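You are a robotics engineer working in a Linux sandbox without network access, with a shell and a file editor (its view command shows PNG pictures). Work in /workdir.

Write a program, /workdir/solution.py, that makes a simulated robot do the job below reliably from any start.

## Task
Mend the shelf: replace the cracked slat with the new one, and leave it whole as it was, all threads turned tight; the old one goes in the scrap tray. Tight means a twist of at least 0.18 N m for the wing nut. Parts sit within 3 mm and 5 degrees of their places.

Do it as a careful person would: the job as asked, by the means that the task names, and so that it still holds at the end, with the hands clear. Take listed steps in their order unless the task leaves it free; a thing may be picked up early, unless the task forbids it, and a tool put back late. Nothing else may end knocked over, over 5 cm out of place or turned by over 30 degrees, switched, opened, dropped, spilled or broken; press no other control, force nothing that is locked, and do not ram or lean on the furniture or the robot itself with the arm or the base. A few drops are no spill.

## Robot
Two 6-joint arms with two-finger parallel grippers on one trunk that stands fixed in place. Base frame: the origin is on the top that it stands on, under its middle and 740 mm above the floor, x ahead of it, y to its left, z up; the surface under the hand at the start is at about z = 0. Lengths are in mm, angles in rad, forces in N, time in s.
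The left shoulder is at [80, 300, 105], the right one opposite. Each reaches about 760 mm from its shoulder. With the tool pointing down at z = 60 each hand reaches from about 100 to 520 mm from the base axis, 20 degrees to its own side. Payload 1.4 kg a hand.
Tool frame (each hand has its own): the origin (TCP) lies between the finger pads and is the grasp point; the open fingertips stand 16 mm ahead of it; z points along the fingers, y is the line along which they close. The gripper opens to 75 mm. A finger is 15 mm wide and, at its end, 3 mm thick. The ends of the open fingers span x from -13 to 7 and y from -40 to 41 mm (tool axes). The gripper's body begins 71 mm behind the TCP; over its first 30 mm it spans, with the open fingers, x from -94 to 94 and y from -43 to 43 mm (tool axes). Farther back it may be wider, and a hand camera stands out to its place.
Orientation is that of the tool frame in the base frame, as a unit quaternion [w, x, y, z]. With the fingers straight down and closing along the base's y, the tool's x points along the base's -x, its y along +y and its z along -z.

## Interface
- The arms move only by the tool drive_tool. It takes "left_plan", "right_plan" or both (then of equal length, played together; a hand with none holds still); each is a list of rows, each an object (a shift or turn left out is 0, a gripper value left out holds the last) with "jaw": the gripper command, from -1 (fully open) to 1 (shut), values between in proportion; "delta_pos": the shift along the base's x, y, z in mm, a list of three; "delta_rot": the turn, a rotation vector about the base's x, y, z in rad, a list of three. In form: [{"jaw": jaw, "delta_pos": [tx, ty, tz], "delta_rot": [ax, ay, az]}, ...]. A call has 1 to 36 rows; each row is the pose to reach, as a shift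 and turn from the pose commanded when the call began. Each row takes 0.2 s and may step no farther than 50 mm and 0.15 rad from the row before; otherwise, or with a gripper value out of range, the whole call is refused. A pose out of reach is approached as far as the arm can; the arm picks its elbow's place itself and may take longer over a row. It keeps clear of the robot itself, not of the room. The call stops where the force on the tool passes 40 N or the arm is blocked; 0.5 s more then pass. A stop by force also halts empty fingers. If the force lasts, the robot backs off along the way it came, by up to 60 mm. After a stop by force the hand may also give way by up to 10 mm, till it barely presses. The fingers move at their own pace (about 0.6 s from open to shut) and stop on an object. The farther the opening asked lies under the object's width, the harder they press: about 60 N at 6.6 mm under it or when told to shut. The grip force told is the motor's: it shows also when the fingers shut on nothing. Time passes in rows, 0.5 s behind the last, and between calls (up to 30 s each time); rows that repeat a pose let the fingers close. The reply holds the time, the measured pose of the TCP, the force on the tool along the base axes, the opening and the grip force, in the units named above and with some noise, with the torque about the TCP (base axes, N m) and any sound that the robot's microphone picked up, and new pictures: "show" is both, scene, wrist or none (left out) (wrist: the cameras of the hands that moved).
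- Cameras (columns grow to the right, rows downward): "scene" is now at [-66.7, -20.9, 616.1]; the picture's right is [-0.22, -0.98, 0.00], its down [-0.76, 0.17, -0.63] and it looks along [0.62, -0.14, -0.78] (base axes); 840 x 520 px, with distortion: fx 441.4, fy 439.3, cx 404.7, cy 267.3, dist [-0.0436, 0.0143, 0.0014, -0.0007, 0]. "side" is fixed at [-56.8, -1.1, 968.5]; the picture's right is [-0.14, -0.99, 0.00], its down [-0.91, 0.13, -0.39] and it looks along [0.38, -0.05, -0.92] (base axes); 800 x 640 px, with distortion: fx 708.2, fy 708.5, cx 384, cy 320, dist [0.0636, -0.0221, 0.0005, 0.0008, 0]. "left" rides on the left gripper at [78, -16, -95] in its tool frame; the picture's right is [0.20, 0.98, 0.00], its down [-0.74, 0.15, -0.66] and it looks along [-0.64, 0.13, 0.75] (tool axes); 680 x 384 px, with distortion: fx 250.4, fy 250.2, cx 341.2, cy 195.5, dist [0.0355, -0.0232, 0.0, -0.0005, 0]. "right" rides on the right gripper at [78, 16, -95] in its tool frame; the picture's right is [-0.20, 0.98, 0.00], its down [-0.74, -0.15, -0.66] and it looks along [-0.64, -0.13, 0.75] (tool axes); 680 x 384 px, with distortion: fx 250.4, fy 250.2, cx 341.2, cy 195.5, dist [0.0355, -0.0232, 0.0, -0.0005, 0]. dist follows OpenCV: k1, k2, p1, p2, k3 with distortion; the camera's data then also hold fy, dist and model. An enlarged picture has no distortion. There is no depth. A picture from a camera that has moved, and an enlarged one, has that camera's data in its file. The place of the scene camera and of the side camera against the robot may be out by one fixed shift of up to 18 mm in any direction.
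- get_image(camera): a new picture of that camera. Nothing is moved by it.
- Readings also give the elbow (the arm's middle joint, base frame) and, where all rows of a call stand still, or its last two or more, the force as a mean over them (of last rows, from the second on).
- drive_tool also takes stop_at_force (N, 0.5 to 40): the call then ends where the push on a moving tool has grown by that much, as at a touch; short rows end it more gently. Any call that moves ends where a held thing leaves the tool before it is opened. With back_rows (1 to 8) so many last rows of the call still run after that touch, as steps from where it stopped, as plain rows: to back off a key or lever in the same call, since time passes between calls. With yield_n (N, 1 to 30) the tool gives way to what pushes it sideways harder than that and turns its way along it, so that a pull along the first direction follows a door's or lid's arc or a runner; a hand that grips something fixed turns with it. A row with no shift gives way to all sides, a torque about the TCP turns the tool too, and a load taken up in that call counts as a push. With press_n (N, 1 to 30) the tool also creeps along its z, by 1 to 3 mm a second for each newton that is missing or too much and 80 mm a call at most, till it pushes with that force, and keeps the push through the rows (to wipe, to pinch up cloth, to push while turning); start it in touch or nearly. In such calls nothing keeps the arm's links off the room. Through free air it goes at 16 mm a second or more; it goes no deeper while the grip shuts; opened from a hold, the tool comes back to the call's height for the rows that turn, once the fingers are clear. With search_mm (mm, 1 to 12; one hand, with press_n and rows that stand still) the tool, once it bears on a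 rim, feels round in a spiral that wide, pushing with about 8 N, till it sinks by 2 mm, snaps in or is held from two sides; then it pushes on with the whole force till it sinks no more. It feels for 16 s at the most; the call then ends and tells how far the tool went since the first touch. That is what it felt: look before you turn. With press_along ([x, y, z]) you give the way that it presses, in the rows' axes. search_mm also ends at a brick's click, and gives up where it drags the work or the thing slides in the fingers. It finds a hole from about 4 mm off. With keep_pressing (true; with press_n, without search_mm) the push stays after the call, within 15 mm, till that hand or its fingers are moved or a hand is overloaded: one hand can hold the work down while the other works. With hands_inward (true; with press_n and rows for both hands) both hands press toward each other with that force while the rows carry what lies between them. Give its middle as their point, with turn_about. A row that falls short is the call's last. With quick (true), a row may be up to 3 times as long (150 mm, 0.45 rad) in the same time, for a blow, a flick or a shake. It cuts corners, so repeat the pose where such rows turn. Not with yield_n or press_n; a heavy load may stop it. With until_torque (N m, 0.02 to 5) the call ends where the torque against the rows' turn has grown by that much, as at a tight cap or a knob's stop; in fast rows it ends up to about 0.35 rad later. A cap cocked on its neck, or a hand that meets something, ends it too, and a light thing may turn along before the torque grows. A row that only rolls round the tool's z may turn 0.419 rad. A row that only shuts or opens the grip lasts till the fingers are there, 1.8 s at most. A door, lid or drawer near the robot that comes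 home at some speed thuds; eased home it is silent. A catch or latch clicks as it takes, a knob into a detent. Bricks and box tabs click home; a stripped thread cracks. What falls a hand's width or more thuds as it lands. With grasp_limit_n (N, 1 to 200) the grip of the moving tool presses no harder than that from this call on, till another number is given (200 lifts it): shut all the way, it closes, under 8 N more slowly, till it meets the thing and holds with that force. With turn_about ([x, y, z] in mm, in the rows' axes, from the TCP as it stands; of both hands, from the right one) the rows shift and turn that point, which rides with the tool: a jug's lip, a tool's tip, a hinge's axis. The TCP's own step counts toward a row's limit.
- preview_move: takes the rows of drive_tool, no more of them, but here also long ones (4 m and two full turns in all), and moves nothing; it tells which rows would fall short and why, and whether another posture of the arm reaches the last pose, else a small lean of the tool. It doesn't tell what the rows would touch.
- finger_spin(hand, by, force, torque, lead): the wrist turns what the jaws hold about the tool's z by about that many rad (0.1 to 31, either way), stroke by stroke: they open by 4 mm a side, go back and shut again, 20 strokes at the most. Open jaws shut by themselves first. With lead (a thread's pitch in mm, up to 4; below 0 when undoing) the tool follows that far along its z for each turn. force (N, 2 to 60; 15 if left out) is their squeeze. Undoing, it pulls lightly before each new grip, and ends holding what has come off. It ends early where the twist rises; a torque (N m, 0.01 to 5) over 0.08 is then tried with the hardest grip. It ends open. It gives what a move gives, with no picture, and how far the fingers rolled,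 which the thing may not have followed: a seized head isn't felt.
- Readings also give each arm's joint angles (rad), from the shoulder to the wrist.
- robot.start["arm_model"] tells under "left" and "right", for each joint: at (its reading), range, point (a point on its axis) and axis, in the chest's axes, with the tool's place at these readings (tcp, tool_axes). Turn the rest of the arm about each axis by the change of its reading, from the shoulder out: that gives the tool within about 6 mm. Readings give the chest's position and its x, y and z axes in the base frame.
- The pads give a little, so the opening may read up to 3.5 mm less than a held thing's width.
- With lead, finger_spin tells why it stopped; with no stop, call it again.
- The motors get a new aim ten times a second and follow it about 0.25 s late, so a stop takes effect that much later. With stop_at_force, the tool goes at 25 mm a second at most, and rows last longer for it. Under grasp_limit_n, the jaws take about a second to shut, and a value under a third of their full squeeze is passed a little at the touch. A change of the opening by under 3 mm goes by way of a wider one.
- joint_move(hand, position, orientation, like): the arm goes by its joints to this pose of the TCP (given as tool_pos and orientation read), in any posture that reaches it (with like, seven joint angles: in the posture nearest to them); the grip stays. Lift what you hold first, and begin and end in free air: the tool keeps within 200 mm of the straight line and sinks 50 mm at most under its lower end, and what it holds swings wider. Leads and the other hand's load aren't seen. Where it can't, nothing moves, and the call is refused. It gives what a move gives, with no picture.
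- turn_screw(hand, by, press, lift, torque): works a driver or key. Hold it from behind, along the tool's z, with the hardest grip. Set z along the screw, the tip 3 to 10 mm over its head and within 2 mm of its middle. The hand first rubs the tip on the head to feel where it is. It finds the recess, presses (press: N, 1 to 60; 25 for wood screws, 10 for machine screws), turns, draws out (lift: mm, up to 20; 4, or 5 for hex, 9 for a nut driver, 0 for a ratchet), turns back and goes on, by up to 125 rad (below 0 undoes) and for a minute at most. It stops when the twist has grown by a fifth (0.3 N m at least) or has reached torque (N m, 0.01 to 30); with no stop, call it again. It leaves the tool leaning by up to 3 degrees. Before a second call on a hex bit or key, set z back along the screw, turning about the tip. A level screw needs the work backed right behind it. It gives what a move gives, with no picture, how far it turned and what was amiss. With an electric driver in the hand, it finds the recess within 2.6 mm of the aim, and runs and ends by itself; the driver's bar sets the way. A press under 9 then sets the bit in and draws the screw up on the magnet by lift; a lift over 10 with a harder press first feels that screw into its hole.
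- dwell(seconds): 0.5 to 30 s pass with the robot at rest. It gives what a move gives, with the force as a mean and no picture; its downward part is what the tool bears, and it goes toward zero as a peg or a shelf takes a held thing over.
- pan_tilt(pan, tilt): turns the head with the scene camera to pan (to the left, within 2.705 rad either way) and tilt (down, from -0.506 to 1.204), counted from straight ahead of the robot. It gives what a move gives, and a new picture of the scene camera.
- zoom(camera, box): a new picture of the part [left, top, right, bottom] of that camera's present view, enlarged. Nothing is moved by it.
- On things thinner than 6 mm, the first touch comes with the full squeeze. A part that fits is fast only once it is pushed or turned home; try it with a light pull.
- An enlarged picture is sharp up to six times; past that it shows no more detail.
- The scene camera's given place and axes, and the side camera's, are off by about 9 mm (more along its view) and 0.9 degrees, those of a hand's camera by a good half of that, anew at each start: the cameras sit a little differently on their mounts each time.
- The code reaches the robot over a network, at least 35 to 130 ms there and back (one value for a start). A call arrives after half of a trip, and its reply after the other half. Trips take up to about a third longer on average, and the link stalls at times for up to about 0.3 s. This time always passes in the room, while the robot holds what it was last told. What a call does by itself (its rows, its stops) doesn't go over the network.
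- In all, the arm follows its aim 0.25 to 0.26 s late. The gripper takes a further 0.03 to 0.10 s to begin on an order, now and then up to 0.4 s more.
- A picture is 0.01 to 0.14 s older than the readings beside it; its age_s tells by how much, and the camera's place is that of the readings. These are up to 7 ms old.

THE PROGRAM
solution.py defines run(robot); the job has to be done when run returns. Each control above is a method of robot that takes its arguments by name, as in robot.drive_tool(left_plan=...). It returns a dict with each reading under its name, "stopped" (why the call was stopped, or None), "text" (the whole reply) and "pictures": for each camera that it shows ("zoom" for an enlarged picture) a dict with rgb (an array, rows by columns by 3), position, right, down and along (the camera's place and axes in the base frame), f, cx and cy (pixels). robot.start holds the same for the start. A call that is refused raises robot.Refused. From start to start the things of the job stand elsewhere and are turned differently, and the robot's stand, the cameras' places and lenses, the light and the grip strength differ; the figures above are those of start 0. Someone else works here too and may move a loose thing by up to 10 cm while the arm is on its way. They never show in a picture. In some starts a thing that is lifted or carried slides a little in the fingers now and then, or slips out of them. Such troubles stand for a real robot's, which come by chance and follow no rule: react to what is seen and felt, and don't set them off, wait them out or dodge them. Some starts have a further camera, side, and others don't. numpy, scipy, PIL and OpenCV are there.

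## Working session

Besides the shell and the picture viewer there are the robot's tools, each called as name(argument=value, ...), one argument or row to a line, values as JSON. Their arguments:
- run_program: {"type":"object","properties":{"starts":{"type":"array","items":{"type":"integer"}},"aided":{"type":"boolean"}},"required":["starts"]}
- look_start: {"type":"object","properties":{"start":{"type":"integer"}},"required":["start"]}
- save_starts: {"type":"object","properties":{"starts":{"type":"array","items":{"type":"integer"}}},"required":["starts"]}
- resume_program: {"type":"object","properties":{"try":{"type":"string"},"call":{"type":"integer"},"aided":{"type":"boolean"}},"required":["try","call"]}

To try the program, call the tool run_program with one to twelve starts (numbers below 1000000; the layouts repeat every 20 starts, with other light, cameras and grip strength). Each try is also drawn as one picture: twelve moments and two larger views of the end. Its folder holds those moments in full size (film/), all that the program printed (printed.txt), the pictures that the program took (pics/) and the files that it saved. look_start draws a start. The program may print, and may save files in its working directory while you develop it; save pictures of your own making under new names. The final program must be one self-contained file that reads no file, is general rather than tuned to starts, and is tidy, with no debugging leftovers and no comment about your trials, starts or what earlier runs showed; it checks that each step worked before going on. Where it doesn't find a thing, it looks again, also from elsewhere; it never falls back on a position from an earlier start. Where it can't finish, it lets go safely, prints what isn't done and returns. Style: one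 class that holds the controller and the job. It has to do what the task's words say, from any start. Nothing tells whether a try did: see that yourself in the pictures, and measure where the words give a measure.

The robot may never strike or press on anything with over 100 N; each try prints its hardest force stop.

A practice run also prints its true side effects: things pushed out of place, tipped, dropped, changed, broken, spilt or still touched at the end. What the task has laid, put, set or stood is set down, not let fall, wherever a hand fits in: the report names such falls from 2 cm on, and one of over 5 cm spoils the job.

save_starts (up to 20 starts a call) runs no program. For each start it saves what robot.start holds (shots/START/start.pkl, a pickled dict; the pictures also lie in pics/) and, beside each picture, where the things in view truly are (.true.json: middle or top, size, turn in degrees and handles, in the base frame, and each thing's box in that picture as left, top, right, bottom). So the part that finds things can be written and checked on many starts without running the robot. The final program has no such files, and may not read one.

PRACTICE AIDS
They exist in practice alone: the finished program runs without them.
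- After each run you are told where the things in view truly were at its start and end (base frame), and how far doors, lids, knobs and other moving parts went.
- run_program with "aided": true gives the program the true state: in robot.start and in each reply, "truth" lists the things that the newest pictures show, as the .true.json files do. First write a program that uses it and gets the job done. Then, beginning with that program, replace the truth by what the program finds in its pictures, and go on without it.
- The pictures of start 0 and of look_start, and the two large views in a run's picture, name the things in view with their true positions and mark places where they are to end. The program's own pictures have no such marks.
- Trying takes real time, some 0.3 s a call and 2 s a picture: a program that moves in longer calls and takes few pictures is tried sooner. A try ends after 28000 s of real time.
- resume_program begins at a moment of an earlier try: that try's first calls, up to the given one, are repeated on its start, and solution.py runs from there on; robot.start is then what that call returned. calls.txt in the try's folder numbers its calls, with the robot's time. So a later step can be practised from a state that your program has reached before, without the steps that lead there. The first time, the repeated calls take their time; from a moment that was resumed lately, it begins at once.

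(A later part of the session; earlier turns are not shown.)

```bash
cd /workdir && cat src/b_ctrl.py src/c_look.py | head -c 29000
```

```text
# ---------------------------------------------------------------- the controller and the job

DOWN = np.diag([-1.0, 1.0, -1.0])
OPEN, WING_GAP, SLACK, PAD = 75.0, 58.0, 15.0, 12.0
TIGHT, ATTEMPTS, LEAST_ROOM, SNAGS, SHORT = 0.18, 8, 0.07, 10, "fell short"
STATIONS = [(-60, 60, 135, -30), (0, 40, 115, -95), (-60, 0, 105, 10), (-40, 130, 135, -60), (-100, 30, 125, -10), (0, -30, 115, -70)]
LEANS, TIPPING_LEANS = np.radians([10, 15, 20, 25, 30]), np.radians([-27, -18, -9, 0, 12, 24, 35])
JOINTS, LEVERS = [0, 1, 3, 4, 5, 6], np.array([1, 1, 1, 100, 100, 100])
ROCKING = np.array([0.012, 0.009, -0.009, -0.012, -0.012, 0.012])
ERROR_SIGMA = np.r_[[0.03] * 6, 15, 15, 4, 0.01, 0.015, 0.02, 0.015, 0.01, 0.02, [1.0] * 3, [0.006] * 3]
PLAY_SIGMA = np.r_[0.7, 0.7, 0.5, [0.0025] * 3]


class Setback(Exception):
    """A step did not work."""


def hand_axes(yaw, lean):
    """The tool pointing down, leaning towards its camera about the line of closing, then turned by yaw."""
    return rot_z(yaw) @ rot([0, -lean, 0]) @ DOWN


def holds(width, yaws, points):
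    """Ways to grip a part across a width: the hand's yaw (degrees) and the place of its pads, on the part."""
    return [SimpleNamespace(width=width, yaw=np.radians(yaw), point=np.array(point, float)) for point in points for yaw in yaws]


def hand_at(point, yaw, lean):
    return pose(point, hand_axes(yaw, lean)) @ pose((0, 0, -PAD))


HUB_HOLDS, WING_HOLDS = holds(16, (67.5, -67.5, 112.5, -112.5), [(0, 0, 7)]), holds(41, (0, 180), [(0, 0, 14)])
HALF_TURNS, ANY_TURNS = np.radians([0, 180]), np.radians(np.arange(0, 360, 45))
ON_SIDE = rot([0, np.pi / 2, 0])

# A part counts as seen when a share of its edges shows: "likely" where it is expected, "sure" elsewhere.
# A small part may have tumbled: then it lies in one of its "tumbles", and its "side_holds" serve to grip it.
KINDS = {
    "slat": dict(shape=SLAT, small=False, likely=0.38, sure=0.56, turns=HALF_TURNS,
                 holds=holds(44, (0, 180), [(x, 0, 7) for x in (0, -35, 35, -70, 70)])),
    "batten": dict(shape=BATTEN, small=False, likely=0.38, sure=0.58, turns=HALF_TURNS,
                   holds=holds(28, (90, -90), [(0, y, 8) for y in (0, -35, 35, -80, 80)])),
    "collar": dict(shape=COLLAR, small=True, likely=0.45, sure=0.72, turns=ANY_TURNS,
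                   holds=holds(23.5, range(0, 360, 45), [(0, 0, 5.3)]), tumbles=[ON_SIDE],
                   side_holds=holds(23.5, (0, 180), [(0, 0, 4)]) + holds(8, (90, -90), [(0, 0, 4)])),
    "wing nut": dict(shape=NUT, small=True, likely=0.62, sure=0.72, turns=ANY_TURNS, holds=HUB_HOLDS,
                     tumbles=[ON_SIDE @ rot_z(roll) for roll in (-0.33, 0, 0.33)] + [rot([0, 2.165, 0])],
                     side_holds=holds(40, (0, 180), [(0, 0, 15)]) + holds(13, (90, -90), [(0, 0, 6)])),
    "scrap tray": dict(shape=TRAY, small=False, sure=0.33)}


def new_part(name, home):
    return sized_body(where=pose(home), name=name, home=pose(home), seated=False, trapped=False,
                      trail=[], failed_holds=[], **KINDS[name])


def tumbled(part):
    return part.small and tilt_of(part.pose) > 0.6


def squared(part, grip):
    """A part's pose in the hand as the pads leave it: centred between them and, if it is long, flat against them."""
    if not part.small:
        across = grip[:3, part.size[:2].argmin()]
        grip = pivoted(grip, np.array([0, 0, PAD]), np.cross(across, (0, np.sign(across[1]), 0)))
    return pose((0, -apply(grip, (0, 0, part.size[2] / 2))[1], 0)) @ grip


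def berth(on, offset, rim=0.0, slack=15.0, snug=False):
    """Where a part is to lie: its pose on another thing, the height of what it must clear, and how exactly."""
    return SimpleNamespace(on=on, offset=offset, rim=rim, slack=slack, snug=snug)


class ShelfMender:
    def __init__(self, robot):
        self.robot, self.readings = robot, dict(robot.start)
        self.base, self.head = pose(), pose()
        self.frame, self.table = sized_body(FRAME, pose()), body(TABLE, pose())
        self.slats = [new_part("slat", (0, y, POCKET_Z)) for y in SLAT_YS]
        self.battens = [new_part("batten", (s * STUD_X, 0, RAIL_Z)) for s in SIDES]
        self.collars = [new_part("collar", (s * STUD_X, 0, BATTEN_Z)) for s in SIDES]
        self.nuts = [new_part("wing nut", (s * STUD_X, 0, COLLAR_Z)) for s in SIDES]
        self.parts = self.slats + self.battens + self.collars + self.nuts
        for part in self.slats + self.battens + self.collars:
            part.seated = True
        self.arms = [self.make_arm(name) for name in ("right", "left")]
        self.working = self.arms[0]
        self.old_slat = self.new_slat = self.tray = self.scrap = None
        self.fixtures, self.bookings = [], []

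    # ------------------------------------------------------------ kinematics

    def make_arm(self, name):
        model = self.readings["arm_model"][name]
        chest = np.array(self.readings["chest position"])
        points, axes = np.array(model["point"])[JOINTS] + chest, np.array(model["axis"])[JOINTS]
        tool = pose(model["tcp"] + chest, np.transpose(model["tool_axes"]))
        wrist = points[5] + axes[5] * ((points[4] - points[5]) @ axes[5])
        arm = SimpleNamespace(
            name=name, foot=np.r_[points[0, :2], points[1, 2]], wrist=apply(inv(tool), wrist),
            links=[norm((points[1] - points[0])[:2]), *norm(np.diff([*points[1:4], wrist], axis=0), axis=1)],
            signs=np.sign(axes[range(6), [2, 1, 1, 1, 0, 2]]), errors=np.zeros(len(ERROR_SIGMA) + 6),
            doubt=np.diag(np.r_[ERROR_SIGMA, PLAY_SIGMA] ** 2), held=None, grip=None, first_grip=None, gap=OPEN, ready=False)
        ends = arm.signs[:, None] * (np.array(model["range"])[JOINTS] - np.array(model["at"])[JOINTS, None])
        arm.limits = np.sort(self.posture(arm, tool).angles[:, None] + ends, axis=1)
        arm.aim = arm.last_look = arm.rest = self.reading(arm)
        arm.lens = view_of(self.readings["pictures"][name])
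        arm.mount = inv(arm.aim) @ arm.lens.pose
        return arm

    def posture(self, arm, reading):
        """The joint angles, joint places and Jacobian that go with a tool pose as the motors read it."""
        tool = inv(self.base) @ reading
        offset, upper, fore, drop = arm.links
        wrist = apply(tool, arm.wrist) - arm.foot
        swing = np.arctan2(wrist[1], wrist[0])
        pitch, sway, roll = Rotation.from_matrix(rot_z(-swing) @ tool[:3, :3] @ DOWN).as_euler("YXZ")
        wrist = np.array([norm(wrist[:2]), 0, wrist[2]])
        knuckle = wrist + drop * np.array([np.sin(pitch), 0, np.cos(pitch)])
        span = np.hypot(knuckle[0] - offset, knuckle[2])
        bend = np.arccos(np.clip((span ** 2 - upper ** 2 - fore ** 2) / (2 * upper * fore), -1, 1))
        raising = np.arctan2(knuckle[0] - offset, knuckle[2]) - np.arctan2(fore * np.sin(bend), upper + fore * np.cos(bend))
        elbow = (offset + upper * np.sin(raising), 0, upper * np.cos(raising))
        plane = self.base @ pose(arm.foot, rot_z(swing))
        places = apply(plane, [(0, 0, 0), (offset, 0, 0), elbow, knuckle, wrist, wrist])
        axes = np.array([(0, 0, 1), *[(0, 1, 0)] * 3, (np.cos(pitch), 0, -np.sin(pitch))]) @ plane[:3, :3].T
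        axes = np.vstack([axes, -reading[:3, 2]])
        return SimpleNamespace(angles=np.array([swing, raising, bend, pitch - raising - bend, sway, roll]), places=places,
                               axes=axes, jacobian=np.c_[np.cross(axes, reading[:3, 3] - places), axes].T)

    def room(self, arm, target):
        """The least margin (rad) of the joints to their ends, the elbow to straight or the wall, and the hand to the robot."""
        reading = self.reading_for(arm, target, 1)
        posture, hand = self.posture(arm, reading), apply(inv(self.base) @ reading, [(0, 0, PAD), arm.mount[:3, 3], (-44, 0, -90)])
        to_foot = norm(hand - np.clip(hand, arm.foot * (1, 1, 0), arm.foot), axis=1) - (90, 97, 143)
        to_post = norm(hand[:, :2], axis=1) - (98, 48, 0)
        return min(*(posture.angles - arm.limits[:, 0]), *(arm.limits[:, 1] - posture.angles), 0.5 * (posture.angles[2] - 0.25),
                   (posture.places[2, 1] - RIGHT_Y) / arm.links[1], *to_foot / 100, *to_post / 100)

    def error_terms(self, arm, reading):
        """How joint offsets, the stand's place, sag, the tool's seat and play each move the tool."""
        posture, tool = self.posture(arm, reading), reading[:3, 3]
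        stand = np.r_[np.cross(np.eye(3), tool - posture.places[0]).T, np.eye(3)]
        moments = np.cross(apply(reading, (-40, 0, -110)) - posture.places, (0, 0, -1))
        sag = posture.jacobian * (moments * posture.axes).sum(1) / 250
        return np.c_[posture.jacobian, np.eye(6)[:, :3], stand, sag[:, [1, 2, 4]], np.kron(np.eye(2), reading[:3, :3]), np.eye(6)]

    def reading(self, arm):
        w, x, y, z = self.readings[arm.name + "_orientation"]
        return self.base @ pose(self.readings[arm.name + "_tool_pos"], Rotation.from_quat([x, y, z, w]).as_matrix())

    def corrected(self, arm, reading):
        return nudged(reading, self.error_terms(arm, reading) @ arm.errors)

    def tool(self, arm):
        """Where the tool truly is, as far as is known."""
        return self.corrected(arm, self.reading(arm))

    def aimed(self, arm):
        """Where the tool would truly come to rest if nothing held it."""
        return self.corrected(arm, arm.aim)

    def reading_for(self, arm, target, rounds=3):
        reading = target
        for _ in range(rounds):
            reading = nudged(target, -self.error_terms(arm, reading) @ arm.errors)
        return reading

    def opening(self, arm):
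        return self.readings[arm.name + "_finger_gap"]

    def torque(self, arm):
        """The torque against a clockwise turn about the vertical."""
        return self.readings[arm.name + "_wrist_torque"][2]

    # ------------------------------------------------------------ moving

    def send(self, arm, aims, gap=None, **options):
        """Plays poses, given as the motors should read them, as rows.  Returns why the robot stopped, if it did."""
        arm.gap = arm.gap if gap is None else gap
        jaw = float(np.clip(1 - 2 * arm.gap / OPEN, -1, 1))
        for first in range(0, len(aims), 36):
            batch = aims[first:first + 36]
            steps = [step_between(arm.aim, aim).reshape(2, 3) @ self.base[:3, :3] for aim in batch]
            plan = [{"jaw": jaw, "delta_pos": shift.tolist(), "delta_rot": turn.tolist()} for shift, turn in steps]
            self.readings.update(self.robot.drive_tool(**{arm.name + "_plan": plan}, **options))
            short = "short" in self.readings["text"] or norm(step_between(batch[-1], self.reading(arm)) * LEVERS) > 35
            stopped = self.readings["stopped"] or (SHORT if short else None)
            arm.aim = self.reading(arm) if stopped else batch[-1]
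            if arm.held is not None:
                self.follow_held(arm, stopped or "")
            if stopped:
                return stopped
        return None

    def follow_held(self, arm, stopped):
        """Keeps the held part's pose up with the hand, and checks that it is still there."""
        part = arm.held
        part.trail, part.pose = [part.pose], self.tool(arm) @ arm.grip
        if "left the tool" in stopped or self.opening(arm) < arm.width - 4:
            arm.held = None
            raise Setback(f"the {part.name} slipped out of the fingers")

    def path(self, arm, targets, pace=30.0, turning=0.14):
        """Rows that lead through true tool poses in straight lines."""
        aims = [arm.aim]
        for target in targets:
            start = aims[-1]
            step = step_between(start, self.reading_for(arm, target))
            count = int(max(norm(step[:3]) / pace, norm(step[3:]) / turning)) + 1
            aims += [nudged(start, step * (k + 1) / count) for k in range(count)]
        return aims[1:]

    def shiver(self, arm, aim):
        """Rows that rock every joint less and less, so that friction leaves it where it is aimed."""
        swing = self.posture(arm, aim).jacobian @ ROCKING
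        return [nudged(aim, swing * share) for share in (1, -1, 0.85, -0.8, 0.7, -0.6, 0.5, -0.4, 0.2, 0)]

    def settle(self, arm, targets=(), pace=30.0, **options):
        """Moves through the targets and lets the joints come to rest free of friction."""
        aims = self.path(arm, targets, pace) or [arm.aim]
        return self.send(arm, aims + self.shiver(arm, aims[-1]), **options)

    def reach(self, arm, target, tolerance=1.6, pace=30.0, **options):
        """Brings the tool to a pose in free air."""
        for _ in range(3):
            stopped = self.settle(arm, self.swing(arm, self.aimed(arm), target), pace, **options)
            arm.aim = nudged(arm.aim, 0.7 * step_between(arm.aim, self.reading(arm)))
            miss = step_between(self.tool(arm), target)
            if stopped or max(norm(miss[:3]), 100 * norm(miss[3:])) < tolerance:
                break
        return stopped

    def eased(self, arm, target, least=0.04):
        """The pose with the tool leaning and turning towards the arm's foot as little as the joints allow."""
        bearing = self.bearing(arm, target[:3, 3])
        way = np.sign(wrap(bearing - yaw_of(target[:3, :3] @ DOWN)))
        turns = sorted(product([0], np.arange(-14, 7) * 0.05, way * np.arange(7) * 0.1), key=norm)
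        options = (nudged(target, np.r_[0, 0, 0, rot_z(bearing) @ turn]) for turn in turns)
        return next((option for option in options if self.room(arm, option) > least), target)

    def outside(self, arm, target):
        """The pose moved out from the arm's foot and from the head's post, if it is too near to pass them."""
        for centre, radius in ((arm.foot, 195), ((0, 0, 0), 135)):
            offset = (target[:3, 3] - apply(self.base, centre)) * (1, 1, 0)
            target = pose(unit(offset) * max(0, radius - norm(offset))) @ target
        return target

    def bearing(self, arm, point):
        x, y, _ = point - apply(self.base, arm.foot)
        return np.arctan2(y, x)

    def turn_between(self, arm, start, end):
        """The change of yaw from one tool pose to another, the way round that the wrist allows."""
        bearings = [self.bearing(arm, tool[:3, 3]) for tool in (start, end)]
        first, last = (bearing + wrap(yaw_of(tool[:3, :3] @ DOWN) - bearing) for bearing, tool in zip(bearings, (start, end)))
        return last - first

    def swing(self, arm, start, end):
        """Poses on the way from one tool pose to another."""
        spin = np.r_[0, 0, 0, 0, 0, self.turn_between(arm, start, end)]
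        rest = step_between(start, nudged(end, -spin))
        count = int(max(norm(rest[:3]) / 56, (abs(spin[5]) + norm(rest[3:])) / 0.26)) + 1
        return [nudged(nudged(start, rest * share), spin * share) for share in np.arange(1, count + 1) / count]

    def route(self, arm, target, height):
        """Poses that lead up, across and down.  On a long way the hand keeps clear of what stands behind the shelf."""
        stops = start, end = [raised(tool, max(0, height - tool[2, 3])) for tool in (self.aimed(arm), target)]
        if norm(step_between(start, end) * (1, 1, 0, 50, 50, 50)) > 80:
            stops[1:1] = [pose((min(0, -15 - tool[0, 3]), np.clip(other[1, 3] - tool[1, 3], -40, 40), 0)) @ tool
                          for tool, other in ((start, end), (end, start))]
        between = [self.outside(arm, tool) for a, b in zip(stops, stops[1:]) for tool in self.swing(arm, a, b)]
        return [self.eased(arm, start), *(self.eased(arm, tool, 0.1) for tool in between[:-1]), self.eased(arm, end), self.eased(arm, target)]

    def travel(self, arm, target, height=112.0, **options):
        """Goes over everything on the table to a pose; if something stops the arm, it tries again, higher."""
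        for _ in range(3):
            stopped = self.settle(arm, self.route(arm, target, height), **options)
            arm.aim = self.reading(arm)
            if not stopped or norm(step_between(self.tool(arm), target) * LEVERS) < 20:
                return
            height += 30 * (stopped != SHORT)
        raise Setback(f"the {arm.name} arm is blocked")

    def ease(self, arm, targets):
        """Moves slowly, the joints rocking so that friction does not pull the tool off its line."""
        aims = self.path(arm, targets, 2.0, 0.1)
        rocked = [self.shiver(arm, aim)[4 + k % 2] for k, aim in enumerate(aims[::-1])][::-1]
        return self.send(arm, rocked + self.shiver(arm, aims[-1])[5:])

    # ------------------------------------------------------------ looking

    @staticmethod
    def finger_bodies(tool, gap):
        return [body(FINGERS[s], tool @ pose((0, s * gap / 2, 0))) for s in SIDES]

    def hand_bodies(self, arm):
        return self.finger_bodies(self.tool(arm), self.opening(arm)) + [body(PALM, self.tool(arm))]

    def arm_bodies(self, arm):
        joints = self.posture(arm, self.reading(arm)).places[:5]
        return [body(LINK, pose(point)) for a, b in zip(joints, joints[1:]) for point in np.linspace(a, b, 6)]

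    def landmarks(self):
        return [self.frame] + [part for part in self.parts if part.seated]

    def scenery(self, subjects):
        return [thing for thing in [self.frame, self.table] + self.parts if all(thing is not subject for subject in subjects)]

    def bystanders(self, subjects):
        """Everything but the subjects: what may hide them or show behind them."""
        return self.scenery(subjects) + [piece for arm in self.arms for piece in self.hand_bodies(arm)]

    def clearance(self, points, part):
        """How high points are over whatever, other than the part, lies under them."""
        return cast(ZENITH, unit(points - ZENITH), self.scenery([part]) + self.fixtures)[0] - norm(points - ZENITH, axis=1)

    def hand_picture(self, arm, point=None, enlarged=1.0):
        """A new view of a hand's camera, truly placed, enlarged round a point."""
        lens = arm.lens
        lens.pose = self.tool(arm) @ arm.mount
        if enlarged == 1.0:
            view = view_of(self.robot.get_image(camera=arm.name)["pictures"][arm.name])
        else:
            half = lens.size / enlarged / 2
            middle = np.clip(project(lens, point), half, lens.size - half)
            box = [int(edge) for edge in np.r_[middle - half, middle + half].round()]
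            view = view_of(self.robot.zoom(camera=arm.name, box=box)["pictures"]["zoom"])
        view.pose = lens.pose
        return view

    def overviews(self):
        """New views of the table from the head, turned this way and that, and from the side camera if there is one."""
        for pan in (0.0, -0.45, 0.45):
            yield view_of(self.robot.pan_tilt(pan=pan, tilt=0.95)["pictures"]["scene"])
        if "side" in self.robot.start["pictures"]:
            yield view_of(self.robot.get_image(camera="side")["pictures"]["side"])

    def calibrate_camera(self, arm):
        """Finds how the hand's camera truly sits, from the outline of the open fingers."""
        tool = self.tool(arm)
        view = self.hand_picture(arm, apply(tool, (0, 0, -15)), 1.6)
        fingers = [body(finger.shape[:3], finger.pose) for finger in self.finger_bodies(tool, self.opening(arm))]
        fit = best_fit(view, fingers, [], tool[:3, 3], spread(8, (0.6, 0.3, 0.6), tool[:3, :3]), True)
        if fit.share > 0.55:
            arm.mount = inv(nudged(tool, fit.step)) @ view.pose
        return fit.share > 0.55

    def look(self, arm, point=None, enlarged=1.0):
        """Takes a picture with the hand's camera and learns from the shelf in it where the hand truly is."""
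        reading = self.reading(arm)
        travel = step_between(arm.last_look, reading)
        memory = 0.8 * np.exp(-norm(travel[:3]) / 100 - norm(travel[3:]))
        fading = np.r_[np.ones(len(ERROR_SIGMA)), np.full(6, memory)]
        arm.errors, arm.last_look = arm.errors * fading, reading
        arm.doubt = arm.doubt * np.outer(fading, fading) + np.diag(np.r_[0 * ERROR_SIGMA, PLAY_SIGMA] ** 2) * (1 - memory ** 2)
        view, terms = self.hand_picture(arm, point, enlarged), self.error_terms(arm, reading)
        prior, marks = terms @ arm.doubt @ terms.T, self.landmarks()
        arguments = view, marks, self.bystanders(marks), self.tool(arm)[:3, 3]
        fit = best_fit(*arguments, prior + spread(0.5, 0.1), np.trace(prior[:3, :3]) > 9)
        if fit.share < 0.5:
            fit = max(fit, best_fit(*arguments, prior + spread(3, 0.7), True), key=lambda f: f.count)
        view.placed = fit.count > 60 and fit.share > (0.42 if fit.count < 250 else 0.3)
        if view.placed:
            information = inv(inv(fit.information + 1e-3 * inv(prior)) + spread(0.1, 0.05))
            arm.doubt = inv(inv(arm.doubt) + terms.T @ information @ terms)
            arm.errors = arm.errors - arm.doubt @ terms.T @ information @ fit.step
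            view.pose = self.tool(arm) @ arm.mount
        view.doubt, view.hand = terms @ arm.doubt @ terms.T, self.hand_bodies(arm)
        if arm.held is not None:
            arm.held.pose = self.tool(arm) @ arm.grip
        return view

    def rival_fits(self, arm, view, part, wider):
        """Fits of a part farther from where it is thought to be; a held part may have swung between the pads."""
        others, tool = self.bystanders([part]), self.tool(arm)
        angles = np.arange(-0.8, 0.81, 0.1) if part is arm.held else ()
        swung = [pivoted(part.pose, apply(tool, (0, 0, PAD)), tool[:3, 1] * angle) for angle in angles]
        fits = [fit_shape(view, part.shape, guess, others, 0.36 * wider) for guess in swung]
        return fits + [fit_shape(view, part.shape, part.pose, others, wider, True)]

    def outdoes(self, part, rival, fit):
        """Whether a rival fit is clearly better than a fit, possible and, for a long part at rest, truly another."""
        apart = norm(apply(rival.pose, part.points) - apply(fit.pose, part.points), axis=1).max()
        another = part.small or part is self.working.held or fit.share < part.likely or apart > 8.5
        better = rival.share > max(part.sure, fit.share + 0.15) and rival.count > max(20, 0.8 * fit.count)
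        return better and another and not self.sunk(part, rival.pose)

    def locate(self, arm, part, prior, wider=None, loose=False):
        """Tells whether the hand's camera shows a part within the prior or, clearly better, near it; notes its pose."""
        point = apply(part.pose, (0, 0, 8))
        view = self.look(arm, point, 2.0 if part.small and distance_to([self.frame], [point]) == 0 else 1.0)
        if wider is None:
            prior, wider = prior + view.doubt, 25 * prior + view.doubt
        if part.small:
            view = self.hand_picture(arm, point, 3.5)
        others = self.bystanders([part])
        fit = fit_shape(view, part.shape, part.pose, others, prior)
        if fit.share < 0.8:
            rivals = [rival for rival in self.rival_fits(arm, view, part, wider) if self.outdoes(part, rival, fit)]
            fit = max(rivals, key=lambda rival: rival.share, default=fit)
        if loose and not part.small:
            fit = fit_ends(view, part, fit, others, prior)
        found = fit.share > part.likely and fit.count > 20
        if found:
            part.pose = fit.pose
        return found

    # ------------------------------------------------------------ searching

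    def fallen(self, part, where):
        """The pose in which a part comes to rest when it drops straight down; a long one tips on what lies under it."""
        if part.shape is NUT and norm(where[:2, 3] - part.home[:2, 3]) < 10 and tilt_of(where) < 0.6:
            return pose((*part.home[:2, 3], np.clip(where[2, 3], COLLAR_Z, THREAD_Z)), where[:3, :3])
        if part.small:
            return raised(where, -self.clearance(apply(where, part.points), part).min())
        level, sole = levelled(where), part.points[part.points[:, 2] < 0.1] * (1 - 3 / part.size)
        rise, along, across = linprog((1, 0, 0), -np.c_[np.ones(len(sole)), sole[:, :2]], self.clearance(apply(level, sole), part),
                                      bounds=[(None, None), (-0.6, 0.6), (-0.6, 0.6)]).x
        return level @ pose((0, 0, rise), rot((across, -along, 0)))

    def sunk(self, part, where):
        """Whether a part is long and would, at a pose, run through something that stands on the table."""
        inner = np.maximum(apply(where, part.points * (1 - 5 / part.size)), (-np.inf, -np.inf, 0))
        return not part.small and np.mean(self.clearance(inner, part) < -6) > 0.05

    def surroundings(self):
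        return self.fixtures + [link for arm in self.arms for link in self.arm_bodies(arm)]

    def on_table(self, view, part, region):
        """A score and a pose for the likeliest place of a flat part on the table."""
        others, yaws = self.bystanders([part, self.table]) + self.surroundings(), yaw_of(part.pose) + np.radians(np.arange(-90, 90, 6))
        return find_flat(view, [body(part.shape, pose())], part.size, region, yaws, others)

    def believable(self, view, part, fit):
        """Whether a fit surely shows a part: whole, lying on something, and not another known thing."""
        twins = [other for other in self.parts if other is not part and other.shape is part.shape]
        return (fit.share > part.sure and fit.count > 20 and not self.sunk(part, fit.pose)
                and self.clearance(apply(fit.pose, part.points), part).min() < (12 if part.shape is NUT else 8)
                and in_picture(view, project(view, apply(fit.pose, part.points))).mean() > (0.9 if part.small else 0.6)
                and all(norm(twin.pose[:2, 3] - fit.pose[:2, 3]) > 15 for twin in twins)
                and stands_out(view, body(part.shape, fit.pose), self.bystanders([part]), 0.5 if part.small else 0.12))

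    def choose_pose(self, view, part, guesses, prior):
        """Tells whether a part shows near one of the guessed poses, the likeliest first; notes its pose."""
        others = self.bystanders([part])
        near = [fit_shape(view, part.shape, guess, others, prior) for guess in guesses]
        best = sorted(range(1, len(guesses)), key=lambda k: -near[k].share)[:5]
        fits = [fit_shape(view, part.shape, guesses[k], others, prior, True) for k in [0] + best] + ([] if part.small else near)
        for fit in sorted(fits, key=lambda option: 0.05 * tilt_of(option.pose) - option.share):
            if self.believable(view, part, fit):
                part.pose = (fit if part.small else fit_ends(view, part, fit, others, prior)).pose
                return True
        return False

    def mislaid(self, part, place):
        """Poses in which a long part may have missed its seat: a batten on its stud or beside its rail, a slat on the rails."""
        if part.shape is BATTEN:
            side = np.sign(part.home[0, 3])
            beside = [pose((side * x, 0, z), rot((0, side * roll, 0))) for x, z, roll in ((127, 12, 0), (136, 10, 0.25), (138, 7, 0.5))]
            return beside + [pivoted(levelled(place, STUD_Z), np.r_[part.home[:2, 3], STUD_Z], (s * 0.17, 0, 0)) for s in SIDES]
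        shifts = [(x, 0, 0) for x in (-75, -30, 30, 75)] + list(product((-8, 0, 8), (-7, 7), [0]))
        return [self.fallen(part, part.home @ pose(shift)) for shift in shifts]

    def spot_long(self, view, part, place):
        """Tells whether a long part shows in its seat, on the table near a place, or on whatever lies at that place."""
        off_seat = norm(place[:2, 3] - part.home[:2, 3])
        if off_seat < 30:
            fit = fit_shape(view, part.shape, part.home, self.bystanders([part]), spread(0.5, 0.1))
            if fit.share > 0.7 and self.believable(view, part, fit):
                part.pose = fit.pose
                return True
        score, flat = self.on_table(view, part, (place[:2, 3], (240, 240)))
        if score > 0.5 and self.choose_pose(view, part, [flat], spread((7, 7, 0.3), (0.2, 0.2, 3)) + view.doubt):
            return True
        guesses = [self.fallen(part, guess) for guess in (place, flat)] + (self.mislaid(part, place) if off_seat < 110 else [])
        return self.choose_pose(view, part, guesses, spread((12, 12, 3), (4, 4, 7)))

    def spot_small(self, arm, view, part, place):
        """Tells whether a small part shows, either way up, at a place or where the view has something unexplained."""
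        eye, middle = view.pose[:3, 3], np.array([0, 0, 0.4 * part.size[2]])
        strange = strange_spots(view, self.bystanders([part]), 8)
        strange = strange[cast(eye, unit(strange - eye), self.surroundings())[2] < 0][:5]
        attitudes = [rot_z(yaw_of(place) + yaw) for yaw in np.radians(np.arange(0, 180 if part.shape is NUT else 1, 30))]
        attitudes += [rot_z(yaw) @ tumble for yaw in np.radians(np.arange(0, 360, 30)) for tumble in part.tumbles]
        for point in [apply(self.fallen(pa
```

```bash
cd /workdir && cat src/d_handle.py
```

```text
    # ------------------------------------------------------------ choosing arms, grips and places

    @staticmethod
    def aloft(part, where):
        """The pose raised so far that the part clears the studs."""
        return raised(where, STUD_Z + (8 if part.small else 19) - underside(part, where))

    def leeway(self, arm, part, where, hand):
        """The arm's least room when it holds a part, with the hand placed so on it, at a pose and above it."""
        idle = next(other for other in self.arms if other is not arm)
        if norm(where[:2, 3] - idle.rest[:2, 3]) < 220 or norm(where[:2, 3] - apply(self.base, idle.foot)[:2]) < 220:
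            return -1.0
        return min(self.room(arm, level @ hand) for level in (self.aloft(part, where), where))

    def snags(self, part, tool, gap):
        """How many points of the hand, at a pose, would be in something other than the part."""
        pieces = self.finger_bodies(tool, gap) + [body(PALM + HOUSING, tool)]
        points = np.vstack([apply(thing.pose, piece.points[::4]) for thing in pieces for piece in thing.shape])
        return (self.clearance(points, part) < -2.5).sum()

    def handiest(self, arm, part, goal, hand, least=LEAST_ROOM):
        """The cost and pose of the best way round to lay a part, held so, at a goal."""
        options = [(np.inf, goal)]
        for turn in part.turns:
            end = nudged(goal, np.r_[0, 0, 0, 0, 0, turn])
            room = self.leeway(arm, part, end, hand)
            if room > least and self.snags(part, end @ hand, 2 * min(part.size[:2]) + SLACK) < SNAGS:
                options.append(((0.03 if part.small else 0.3) * (turn != 0) - 0.1 * room, end))
                if turn == 0:
                    break
        return min(options, key=lambda option: option[0])

    def opening_for(self, part, tool, width):
        """The cost and the opening with which the fingers get round a part; a narrow one only where it lies cramped."""
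        for spared in (0, 9):
            snags = self.snags(part, tool, width + SLACK - spared)
            if snags < SNAGS + spared:
                return 0.05 * (snags + spared), width + SLACK - spared
        return np.inf, None

    def plan_move(self, part, start, goal, arms=None, leans=(*LEANS, 0, *-LEANS[::2])):
        """The handiest arm and grip that take a part from one pose to another, or None."""
        plans = []
        for arm, hold in product(arms or self.arms, part.holds):
            for lean in leans:
                hand = hand_at(hold.point, hold.yaw, lean)
                room = self.leeway(arm, part, start, hand)
                cramp, gap = self.opening_for(part, start @ hand, hold.width) if room > LEAST_ROOM else (np.inf, None)
                cost = self.handiest(arm, part, goal, hand)[0] if gap else np.inf
                if cost < np.inf:
                    cost += (lean if lean > 0 else 0.6 - lean) + 0.007 * norm(hold.point[:2])
                    cost += cramp + 0.03 * (arm is not self.working) - 0.2 * room
                    cost += 0.15 * sum(hold is failed for failed in part.failed_holds)
                    plans.append(SimpleNamespace(cost=cost, arm=arm, hand=hand, hold=hold, gap=gap))
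                    break
        return min(plans, key=lambda plan: plan.cost, default=None)

    def plan_return(self, part, start):
        """The arm and grip that take a part from a pose back to its place, or None."""
        if part.shape is NUT:
            return self.plan_move(part, start, start, [part.plan.arm], [part.plan.lean])
        return self.plan_move(part, start, part.home)

    def blocked(self, part, tool, gap):
        """Whether the hand cannot get down to a pose, even by sliding a little along what it rubs on."""
        tips = apply(tool, [(x, s * (gap / 2 + 1), 16) for x in (-4, 3) for s in SIDES])
        slid = [tool] + [pose(rot_z(turn) @ (5, 0, 2)) @ tool for turn in ANY_TURNS[::2]]
        return self.clearance(tips, part).min() < -8 or all(self.snags(part, option, gap) >= SNAGS for option in slid)

    def rescue_grips(self, part):
        """The arms and grips that can take a part that has tumbled or lies wedged; those that rub on something cost more."""
        heading = np.arctan2(part.pose[1, 2], part.pose[0, 2]) if tumbled(part) else yaw_of(part.pose)
        for hold, lean, spared in product(part.side_holds if tumbled(part) else part.holds, TIPPING_LEANS, (0, 7)):
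            point, gap = apply(part.pose, hold.point), hold.width + SLACK - spared
            depth = (point[2] - underside(part, part.pose) - 3.5 - 2 * abs(lean)) / np.cos(lean) if tumbled(part) else 0
            hand = inv(part.pose) @ hand_at(point, heading + hold.yaw, lean) @ pose((0, 0, depth))
            for arm in self.arms:
                if self.leeway(arm, part, part.pose, hand) > LEAST_ROOM / 2 and not self.blocked(part, part.pose @ hand, gap):
                    cramp = self.snags(part, part.pose @ hand, gap) + spared
                    cost = (cramp >= SNAGS / 2) * (1.2 + 0.03 * cramp) + 0.003 * norm(hold.point[:2]) + 0.05 * (arm is not self.working)
                    cost += 0.5 * sum(hold is failed for failed in part.failed_holds)
                    yield SimpleNamespace(cost=cost, arm=arm, hand=hand, hold=hold, gap=gap)

    def plan_rescue(self, part):
        """The grip and the free place with which a tumbled or wedged part is stood as nearly upright as can be."""
        options = []
        for plan in self.rescue_grips(part):
            attitudes = [hand_axes(0, lean) @ plan.hand[:3, :3].T for lean in TIPPING_LEANS] if tumbled(part) else [np.eye(3)]
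            options += [(plan, pose(axes=axes)) for axes in attitudes]
        spots = list(islice(self.free_spots(part, part.pose[:3, 3], 40 if part.small else 20), 8 if part.small else 30))
        for plan, attitude in sorted(options, key=lambda option: option[0].cost + tilt_of(option[1])):
            for spot in spots:
                goal = raised(spot @ attitude, -underside(part, attitude))
                if self.handiest(plan.arm, part, goal, inv(squared(part, inv(plan.hand))))[0] < np.inf:
                    return plan, berth(self.table, goal)
        raise Setback(f"the {part.name} lies where it cannot be gripped")

    def spacing(self, part, where):
        """How far a part at a pose is from the nearest other thing on the table."""
        others = [thing for thing in [self.frame] + self.parts + self.fixtures if thing is not part]
        return distance_to(others + [booking for booking in self.bookings if booking.part is not part], apply(where, part.points))

    def free_spots(self, part, near, margin=20):
        """Poses for a part on the table, a margin clear of everything; first those near a point and not under an arm."""
        points = np.array(list(product(range(-290, 61, 25), range(-425, 426, 25), [0])))
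        cramped = sum(np.maximum(200 - norm((points - apply(self.base, arm.foot))[:, :2], axis=1), 0) for arm in self.arms)
        order = np.argsort(norm(points - near, axis=1) + 4 * cramped)
        for point, yaw in product(points[order], np.radians([0] if part.small else [0, 90, 30, -30, 60, -60])):
            spot = pose(point, rot_z(yaw))
            if apply(inv(self.base) @ spot, part.points)[:, 0].min() > 50 and self.spacing(part, spot) > margin:
                yield spot

    def return_cost(self, part, start):
        """How awkward it is to take a part back from a pose, whichever way a nut's wings may point."""
        plans = [self.plan_return(part, start @ pose(axes=rot_z(turn))) for turn in ((0, np.pi / 2) if part.shape is NUT else (0,))]
        return max(plan.cost if plan else np.inf for plan in plans)

    def parking(self, part):
        """Free spots from which one arm can take a part back to its place; the roomy and handy ones first."""
        for margin, cost in ((35 if part.small else 20, self.return_cost(part, part.home) + 0.07), (20, np.inf)):
            spots = self.free_spots(part, np.array([-200, 0, 0]), margin)
            yield from (spot for spot in spots if self.return_cost(part, spot) < cost)

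    def seat_of(self, part):
        return berth(self.frame, part.home, RAIL_Z if part.home[2, 3] < RAIL_Z else STUD_Z, slack=9, snug=True)

    def plan_stage(self, part, place):
        """The grip for a part and where to lay it: in its place or, if that takes two moves, at a stop on the way."""
        if tumbled(part):
            return self.plan_rescue(part)
        goal = self.goal_of(place)
        plan = self.plan_move(part, part.pose, goal)
        if plan:
            return plan, place
        if self.plan_move(part, part.pose, part.pose):
            stops = (berth(self.table, spot) for spot in self.free_spots(part, (part.pose[:3, 3] + goal[:3, 3]) / 2))
            for stop in chain(stops, [self.seat_of(part)] if part is self.old_slat else []):
                plan = self.plan_move(part, part.pose, self.goal_of(stop))
                if plan and self.plan_move(part, self.goal_of(stop), goal):
                    return plan, stop
        return self.plan_rescue(part)

    def withdraw(self, but=None):
        """Takes the arms to their places of rest beside the shelf."""
        for arm in self.arms:
            if arm is not but and norm(step_between(self.tool(arm), arm.rest)[:3]) > 50:
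                self.travel(arm, arm.rest, gap=OPEN)

    def engage(self, arm):
        """Gives the shelf over to one arm."""
        self.withdraw(but=arm)
        self.working = arm
        if not arm.ready:
            self.prepare(arm)

    def prepare(self, arm):
        """Learns where a hand and its camera truly are, from its fingers and from views of the shelf."""
        side, calibrated, arm.views = np.sign(arm.foot[1]), self.calibrate_camera(arm), []
        for x, y, z, yaw in STATIONS:
            self.travel(arm, hand_at((x, y * side, z), np.radians(yaw * side), LEANS[0]), gap=OPEN)
            calibrated = calibrated or self.calibrate_camera(arm)
            if calibrated:
                arm.views += [view for view in [self.look(arm)] if view.placed]
            if len(arm.views) == 3:
                arm.ready = True
                return
        raise Setback(f"the {arm.name} hand's camera does not show the shelf")

    # ------------------------------------------------------------ handling parts

    def grasp(self, arm, part, width):
        """Shuts the fingers on a part and notes how it lies in the hand."""
        self.send(arm, [arm.aim] * 4, gap=0)
        if abs(self.opening(arm) + 1 - width) > (3.5 if part.small else 4.5):
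            raise Setback(f"the fingers missed the {part.name}")
        arm.held, arm.width, part.seated = part, self.opening(arm), False
        arm.grip = arm.first_grip = squared(part, inv(self.tool(arm)) @ part.pose)

    def let_go(self, arm):
        """Opens the fingers a little and rises clear."""
        arm.held = None
        self.send(arm, [arm.aim] * 3, gap=arm.gap or self.opening(arm) + SLACK)
        self.settle(arm, [self.eased(arm, raised(self.aimed(arm), 25))], pace=8)

    def lifts(self, arm, height):
        """Pulls gently, and tells whether the held part rose from the shelf.  If not, the pull is taken back."""
        start, errors, doubt = self.tool(arm), arm.errors, arm.doubt
        self.ease(arm, [raised(start, height)])
        if self.tool(arm)[2, 3] > start[2, 3] + 0.37 * height:
            self.look(arm)
        if self.tool(arm)[2, 3] > start[2, 3] + 0.37 * height:
            return True
        arm.errors, arm.doubt = errors, doubt
        self.ease(arm, [start])
        return False

    def confirm(self, arm, part, play):
        """Notes how a part lies that is about to be gripped.  A loose one may have been moved, so it has to show."""
        prior = spread((play, play, 0.1 + 0.1 * play), (0.2, 0.2, play))
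        if not self.locate(arm, part, prior, loose=not part.seated) and not part.seated:
            raise Setback(f"the {part.name} is not where it was")

    def pick(self, part, plan):
        """Looks at a part from above and from between the fingers, grips it and lifts it a little."""
        arm = plan.arm
        part.failed_holds.append(plan.hold)
        self.engage(arm)
        self.travel(arm, raised(part.pose @ plan.hand, 45), gap=plan.gap)
        self.confirm(arm, part, 1.0 if part.seated else 2.0)
        tool = part.pose @ plan.hand
        if self.room(arm, tool) < 0 or (self.snags(part, tool, arm.gap) > 2.5 * SNAGS and self.blocked(part, tool, arm.gap)):
            raise Setback(f"the {part.name} needs another grip")
        self.reach(arm, raised(part.pose @ plan.hand, 18), 2.5)
        self.ease(arm, [part.pose @ plan.hand])
        self.confirm(arm, part, 1.0)
        if norm(step_between(self.tool(arm), part.pose @ plan.hand)[:3]) > 1.6:
            self.reach(arm, part.pose @ plan.hand)
        self.grasp(arm, part, plan.hold.width)
        if not self.lifts(arm, 14):
            arm.held = None
            raise Setback(f"the {part.name} sticks")
        part.failed_holds.clear()

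    def see_grip(self, arm):
        """Finds how the held part now lies in the hand."""
        arm.grip, axes = squared(arm.held, arm.grip), self.tool(arm)[:3, :3]
        self.locate(arm, arm.held, spread((1.0, 0.2, 0.6), (0.4, 1.2, 0.4), axes), spread((5, 0.5, 3), (0.5, 6, 1), axes))
        arm.grip = inv(self.tool(arm)) @ arm.held.pose

    def carrying_pose(self, arm):
        return self.aloft(arm.held, arm.held.pose) @ inv(arm.grip)

    def hoist(self, arm):
        self.send(arm, self.path(arm, [self.eased(arm, self.carrying_pose(arm))], 6))
        self.see_grip(arm)

    def carry(self, arm, goal):
        """Carries the held part to above a goal, high enough however it hangs in the fingers."""
        self.travel(arm, self.aloft(arm.held, goal) @ inv(arm.grip), self.carrying_pose(arm)[2, 3])
        self.see_grip(arm)

    @staticmethod
    def check_grip(arm):
        if norm(step_between(arm.first_grip, arm.grip)[3:]) > 0.12:
            raise Setback(f"the {arm.held.name} has turned in the fingers")

    def jiggle(self, arm, where, size):
        """Rubs the held part round a pose, so that it slips over a rim that it rests on."""
        turn = 0 if arm.held.small else 0.008
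        phases = np.linspace(0, 4 * np.pi, 25)[1:]
        steps = [size * np.sin(a / 4) ** 0.5 * np.array([np.cos(a), np.sin(a), 0, 0, 0, turn * np.sin(2.5 * a)]) for a in phases]
        aims = self.path(arm, [nudged(where, step) @ inv(arm.grip) for step in steps])
        self.send(arm, aims + self.shiver(arm, aims[-1])[3:])

    def drift(self, arm, goal):
        """The level shift and turn that would bring the held part over the goal.  A tipped slat belongs towards its low end."""
        self.see_grip(arm)
        step, slope = step_between(arm.held.pose, goal) * (1, 1, 0, 0, 0, 1), arm.held.pose[0, 2]
        if arm.held.shape is SLAT and abs(slope) > 0.025:
            step[0] = 5 * np.sign(slope)
        return step

    def insert(self, arm, goal):
        """Lowers the held part into a snug place, steering and jiggling it where it catches."""
        part, bias, sizes = arm.held, np.zeros(6), [9, 7, 5, 8, 6, 4, 6, 4, 3]
        height, most = part.pose[2, 3] - goal[2, 3], np.array([12 if part.shape is SLAT else 5, 5, 0, 0, 0, 0.03])
        while True:
            wanted = -5 if height < 4 else height - 9
            self.ease(arm, [nudged(raised(goal, wanted), bias) @ inv(arm.grip)])
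            height = part.pose[2, 3] - goal[2, 3]
            if height < (3 if wanted == -5 else 1.5):
                return
            if height < max(wanted + 5, 3):
                bias = np.zeros(6)
            elif sizes:
                bias = np.clip(bias + 0.8 * self.drift(arm, goal), -most, most)
                self.jiggle(arm, nudged(raised(goal, height - 6), bias), sizes.pop())
                height = part.pose[2, 3] - goal[2, 3]
            else:
                raise Setback(f"the {part.name} does not go in")

    def touch_down(self, arm, goal):
        """Lowers the held part until it rests on something, and takes most of the push off."""
        part = arm.held
        height = part.pose[2, 3] - goal[2, 3]
        for wanted in np.arange(height - 9, -32, -7):
            self.ease(arm, [raised(goal, wanted) @ inv(arm.grip)])
            height = part.pose[2, 3] - goal[2, 3]
            if height > wanted + (4.5 if height < 8 else 10):
                break
        if height > 8:
            raise Setback(f"the {part.name} does not go down")
        self.send(arm, [raised(arm.aim, max(0, self.reading(arm)[2, 3] - arm.aim[2, 3] - 2))])

    @staticmethod
    def goal_of(place):
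        return levelled(place.on.pose) @ place.offset

    def goal_in_grip(self, arm, place):
        """The pose in which the held part, as it now lies in the hand, can be laid in a place."""
        if place.snug:
            self.check_grip(arm)
        for least in (LEAST_ROOM, 0.02):
            cost, goal = self.handiest(arm, arm.held, self.goal_of(place), inv(arm.grip), least)
            if cost < np.inf:
                return goal
        raise Setback(f"the {arm.held.name} cannot reach its place in this grip")

    def place(self, arm, place):
        """Lays the held part in a place and lets it go."""
        part = arm.held
        self.hoist(arm)
        self.carry(arm, self.goal_in_grip(arm, place))
        if place.on is self.tray:
            if not self.spot(arm, self.tray, self.tray.pose):
                raise Setback("the scrap tray is not where it was")
            self.carry(arm, self.goal_in_grip(arm, place))
        goal = self.goal_in_grip(arm, place)
        above = raised(goal, max(place.rim - goal[2, 3], 0) + 4)
        self.reach(arm, raised(above, 6) @ inv(arm.grip), np.inf, pace=15)
        if place.snug:
            self.see_grip(arm)
            self.check_grip(arm)
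            self.reach(arm, above @ inv(arm.grip), 1.2, pace=12)
            self.insert(arm, goal)
        else:
            self.touch_down(arm, goal)
        self.let_go(arm)
        if not self.locate(arm, part, spread((1.5, 1.5, 0.6), (0.4, 0.4, 1.5))):
            raise Setback(f"the {part.name} does not lie as it was laid")

    def empty_hand(self):
        """Lays down what the working hand still holds, on a free spot near by, and rises clear."""
        arm, part, tried = self.working, self.working.held, []
        for spot in self.free_spots(part, part.pose[:3, 3]) if part else ():
            if arm.held is None or len(tried) == 3:
                break
            if all(norm(spot[:3, 3] - other) > 80 for other in tried) and self.handiest(arm, part, spot, inv(arm.grip))[0] < np.inf:
                tried.append(spot[:3, 3])
                try:
                    if underside(part, part.pose) < STUD_Z and not self.lifts(arm, 12):
                        break
                    return self.place(arm, berth(self.table, spot))
                except Setback as setback:
                    print(f"While freeing the hand: {setback}.")
        if arm.held is not None:
            self.ease(arm, [raised(self.tool(arm), -max(0, self.clearance(apply(part.pose, part.points), part).min()))])
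        return self.let_go(arm)

    def move(self, part, place):
        """Takes a part one stage towards a place and tells whether that went well.  If not, it finds the part again."""
        plan, stage = (None, place) if self.working.held else self.plan_stage(part, place)
        try:
            if plan:
                self.pick(part, plan)
            self.place(self.working, stage)
            laid = True
        except Setback as setback:
            print(f"Looking again: {setback}.")
            laid = part.seated = False
            self.empty_hand()
            self.search(part)
        if stage.on is self.tray:
            self.search(self.tray)
        return laid

    def lies_in(self, part, place, play=8.0):
        """Whether a part lies in a place, level and at the right height within the play."""
        miss = inv(self.goal_of(place)) @ part.pose
        turn = 0 if part.small else abs(wrap(yaw_of(miss), np.pi))
        level = abs(miss[2, 3]) < play and tilt_of(miss) < min(0.09, (play + 1) / max(part.size))
        return level and norm(miss[:2, 3]) < place.slack and turn * max(part.size) < place.slack + 1

    def bring(self, part, place):
        """Moves a part until it lies in a place.  That has to be both felt and seen or, after three tries, either."""
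        for attempt in range(ATTEMPTS):
            signs = self.move(part, place), not place.snug or self.lies_in(part, place, 3.2)
            if self.lies_in(part, place) and (all(signs) or (attempt > 2 and any(signs))):
                return
        raise Setback(f"the {part.name} does not get to its place")

    def is_parked(self, part):
        """Whether a part stands on the open table, ready to be taken back to its place."""
        standing = part is not self.working.held and part.pose[2, 3] < 7 and tilt_of(part.pose) < (0.25 if part.small else 0.06)
        return standing and self.spacing(part, part.pose) > 10 and self.plan_return(part, part.pose) is not None

    def set_aside(self, part):
        """Parks a part on the table, unless it is parked already; each try goes to another spot."""
        spots = islice(self.parking(part), ATTEMPTS)
        while not self.is_parked(part):
            spot = next(spots, None)
            if spot is None:
                raise Setback(f"the {part.name} cannot be laid aside")
            self.move(part, berth(self.table, spot))
        self.bookings = [booking for booking in self.bookings if booking.part is not part]
```

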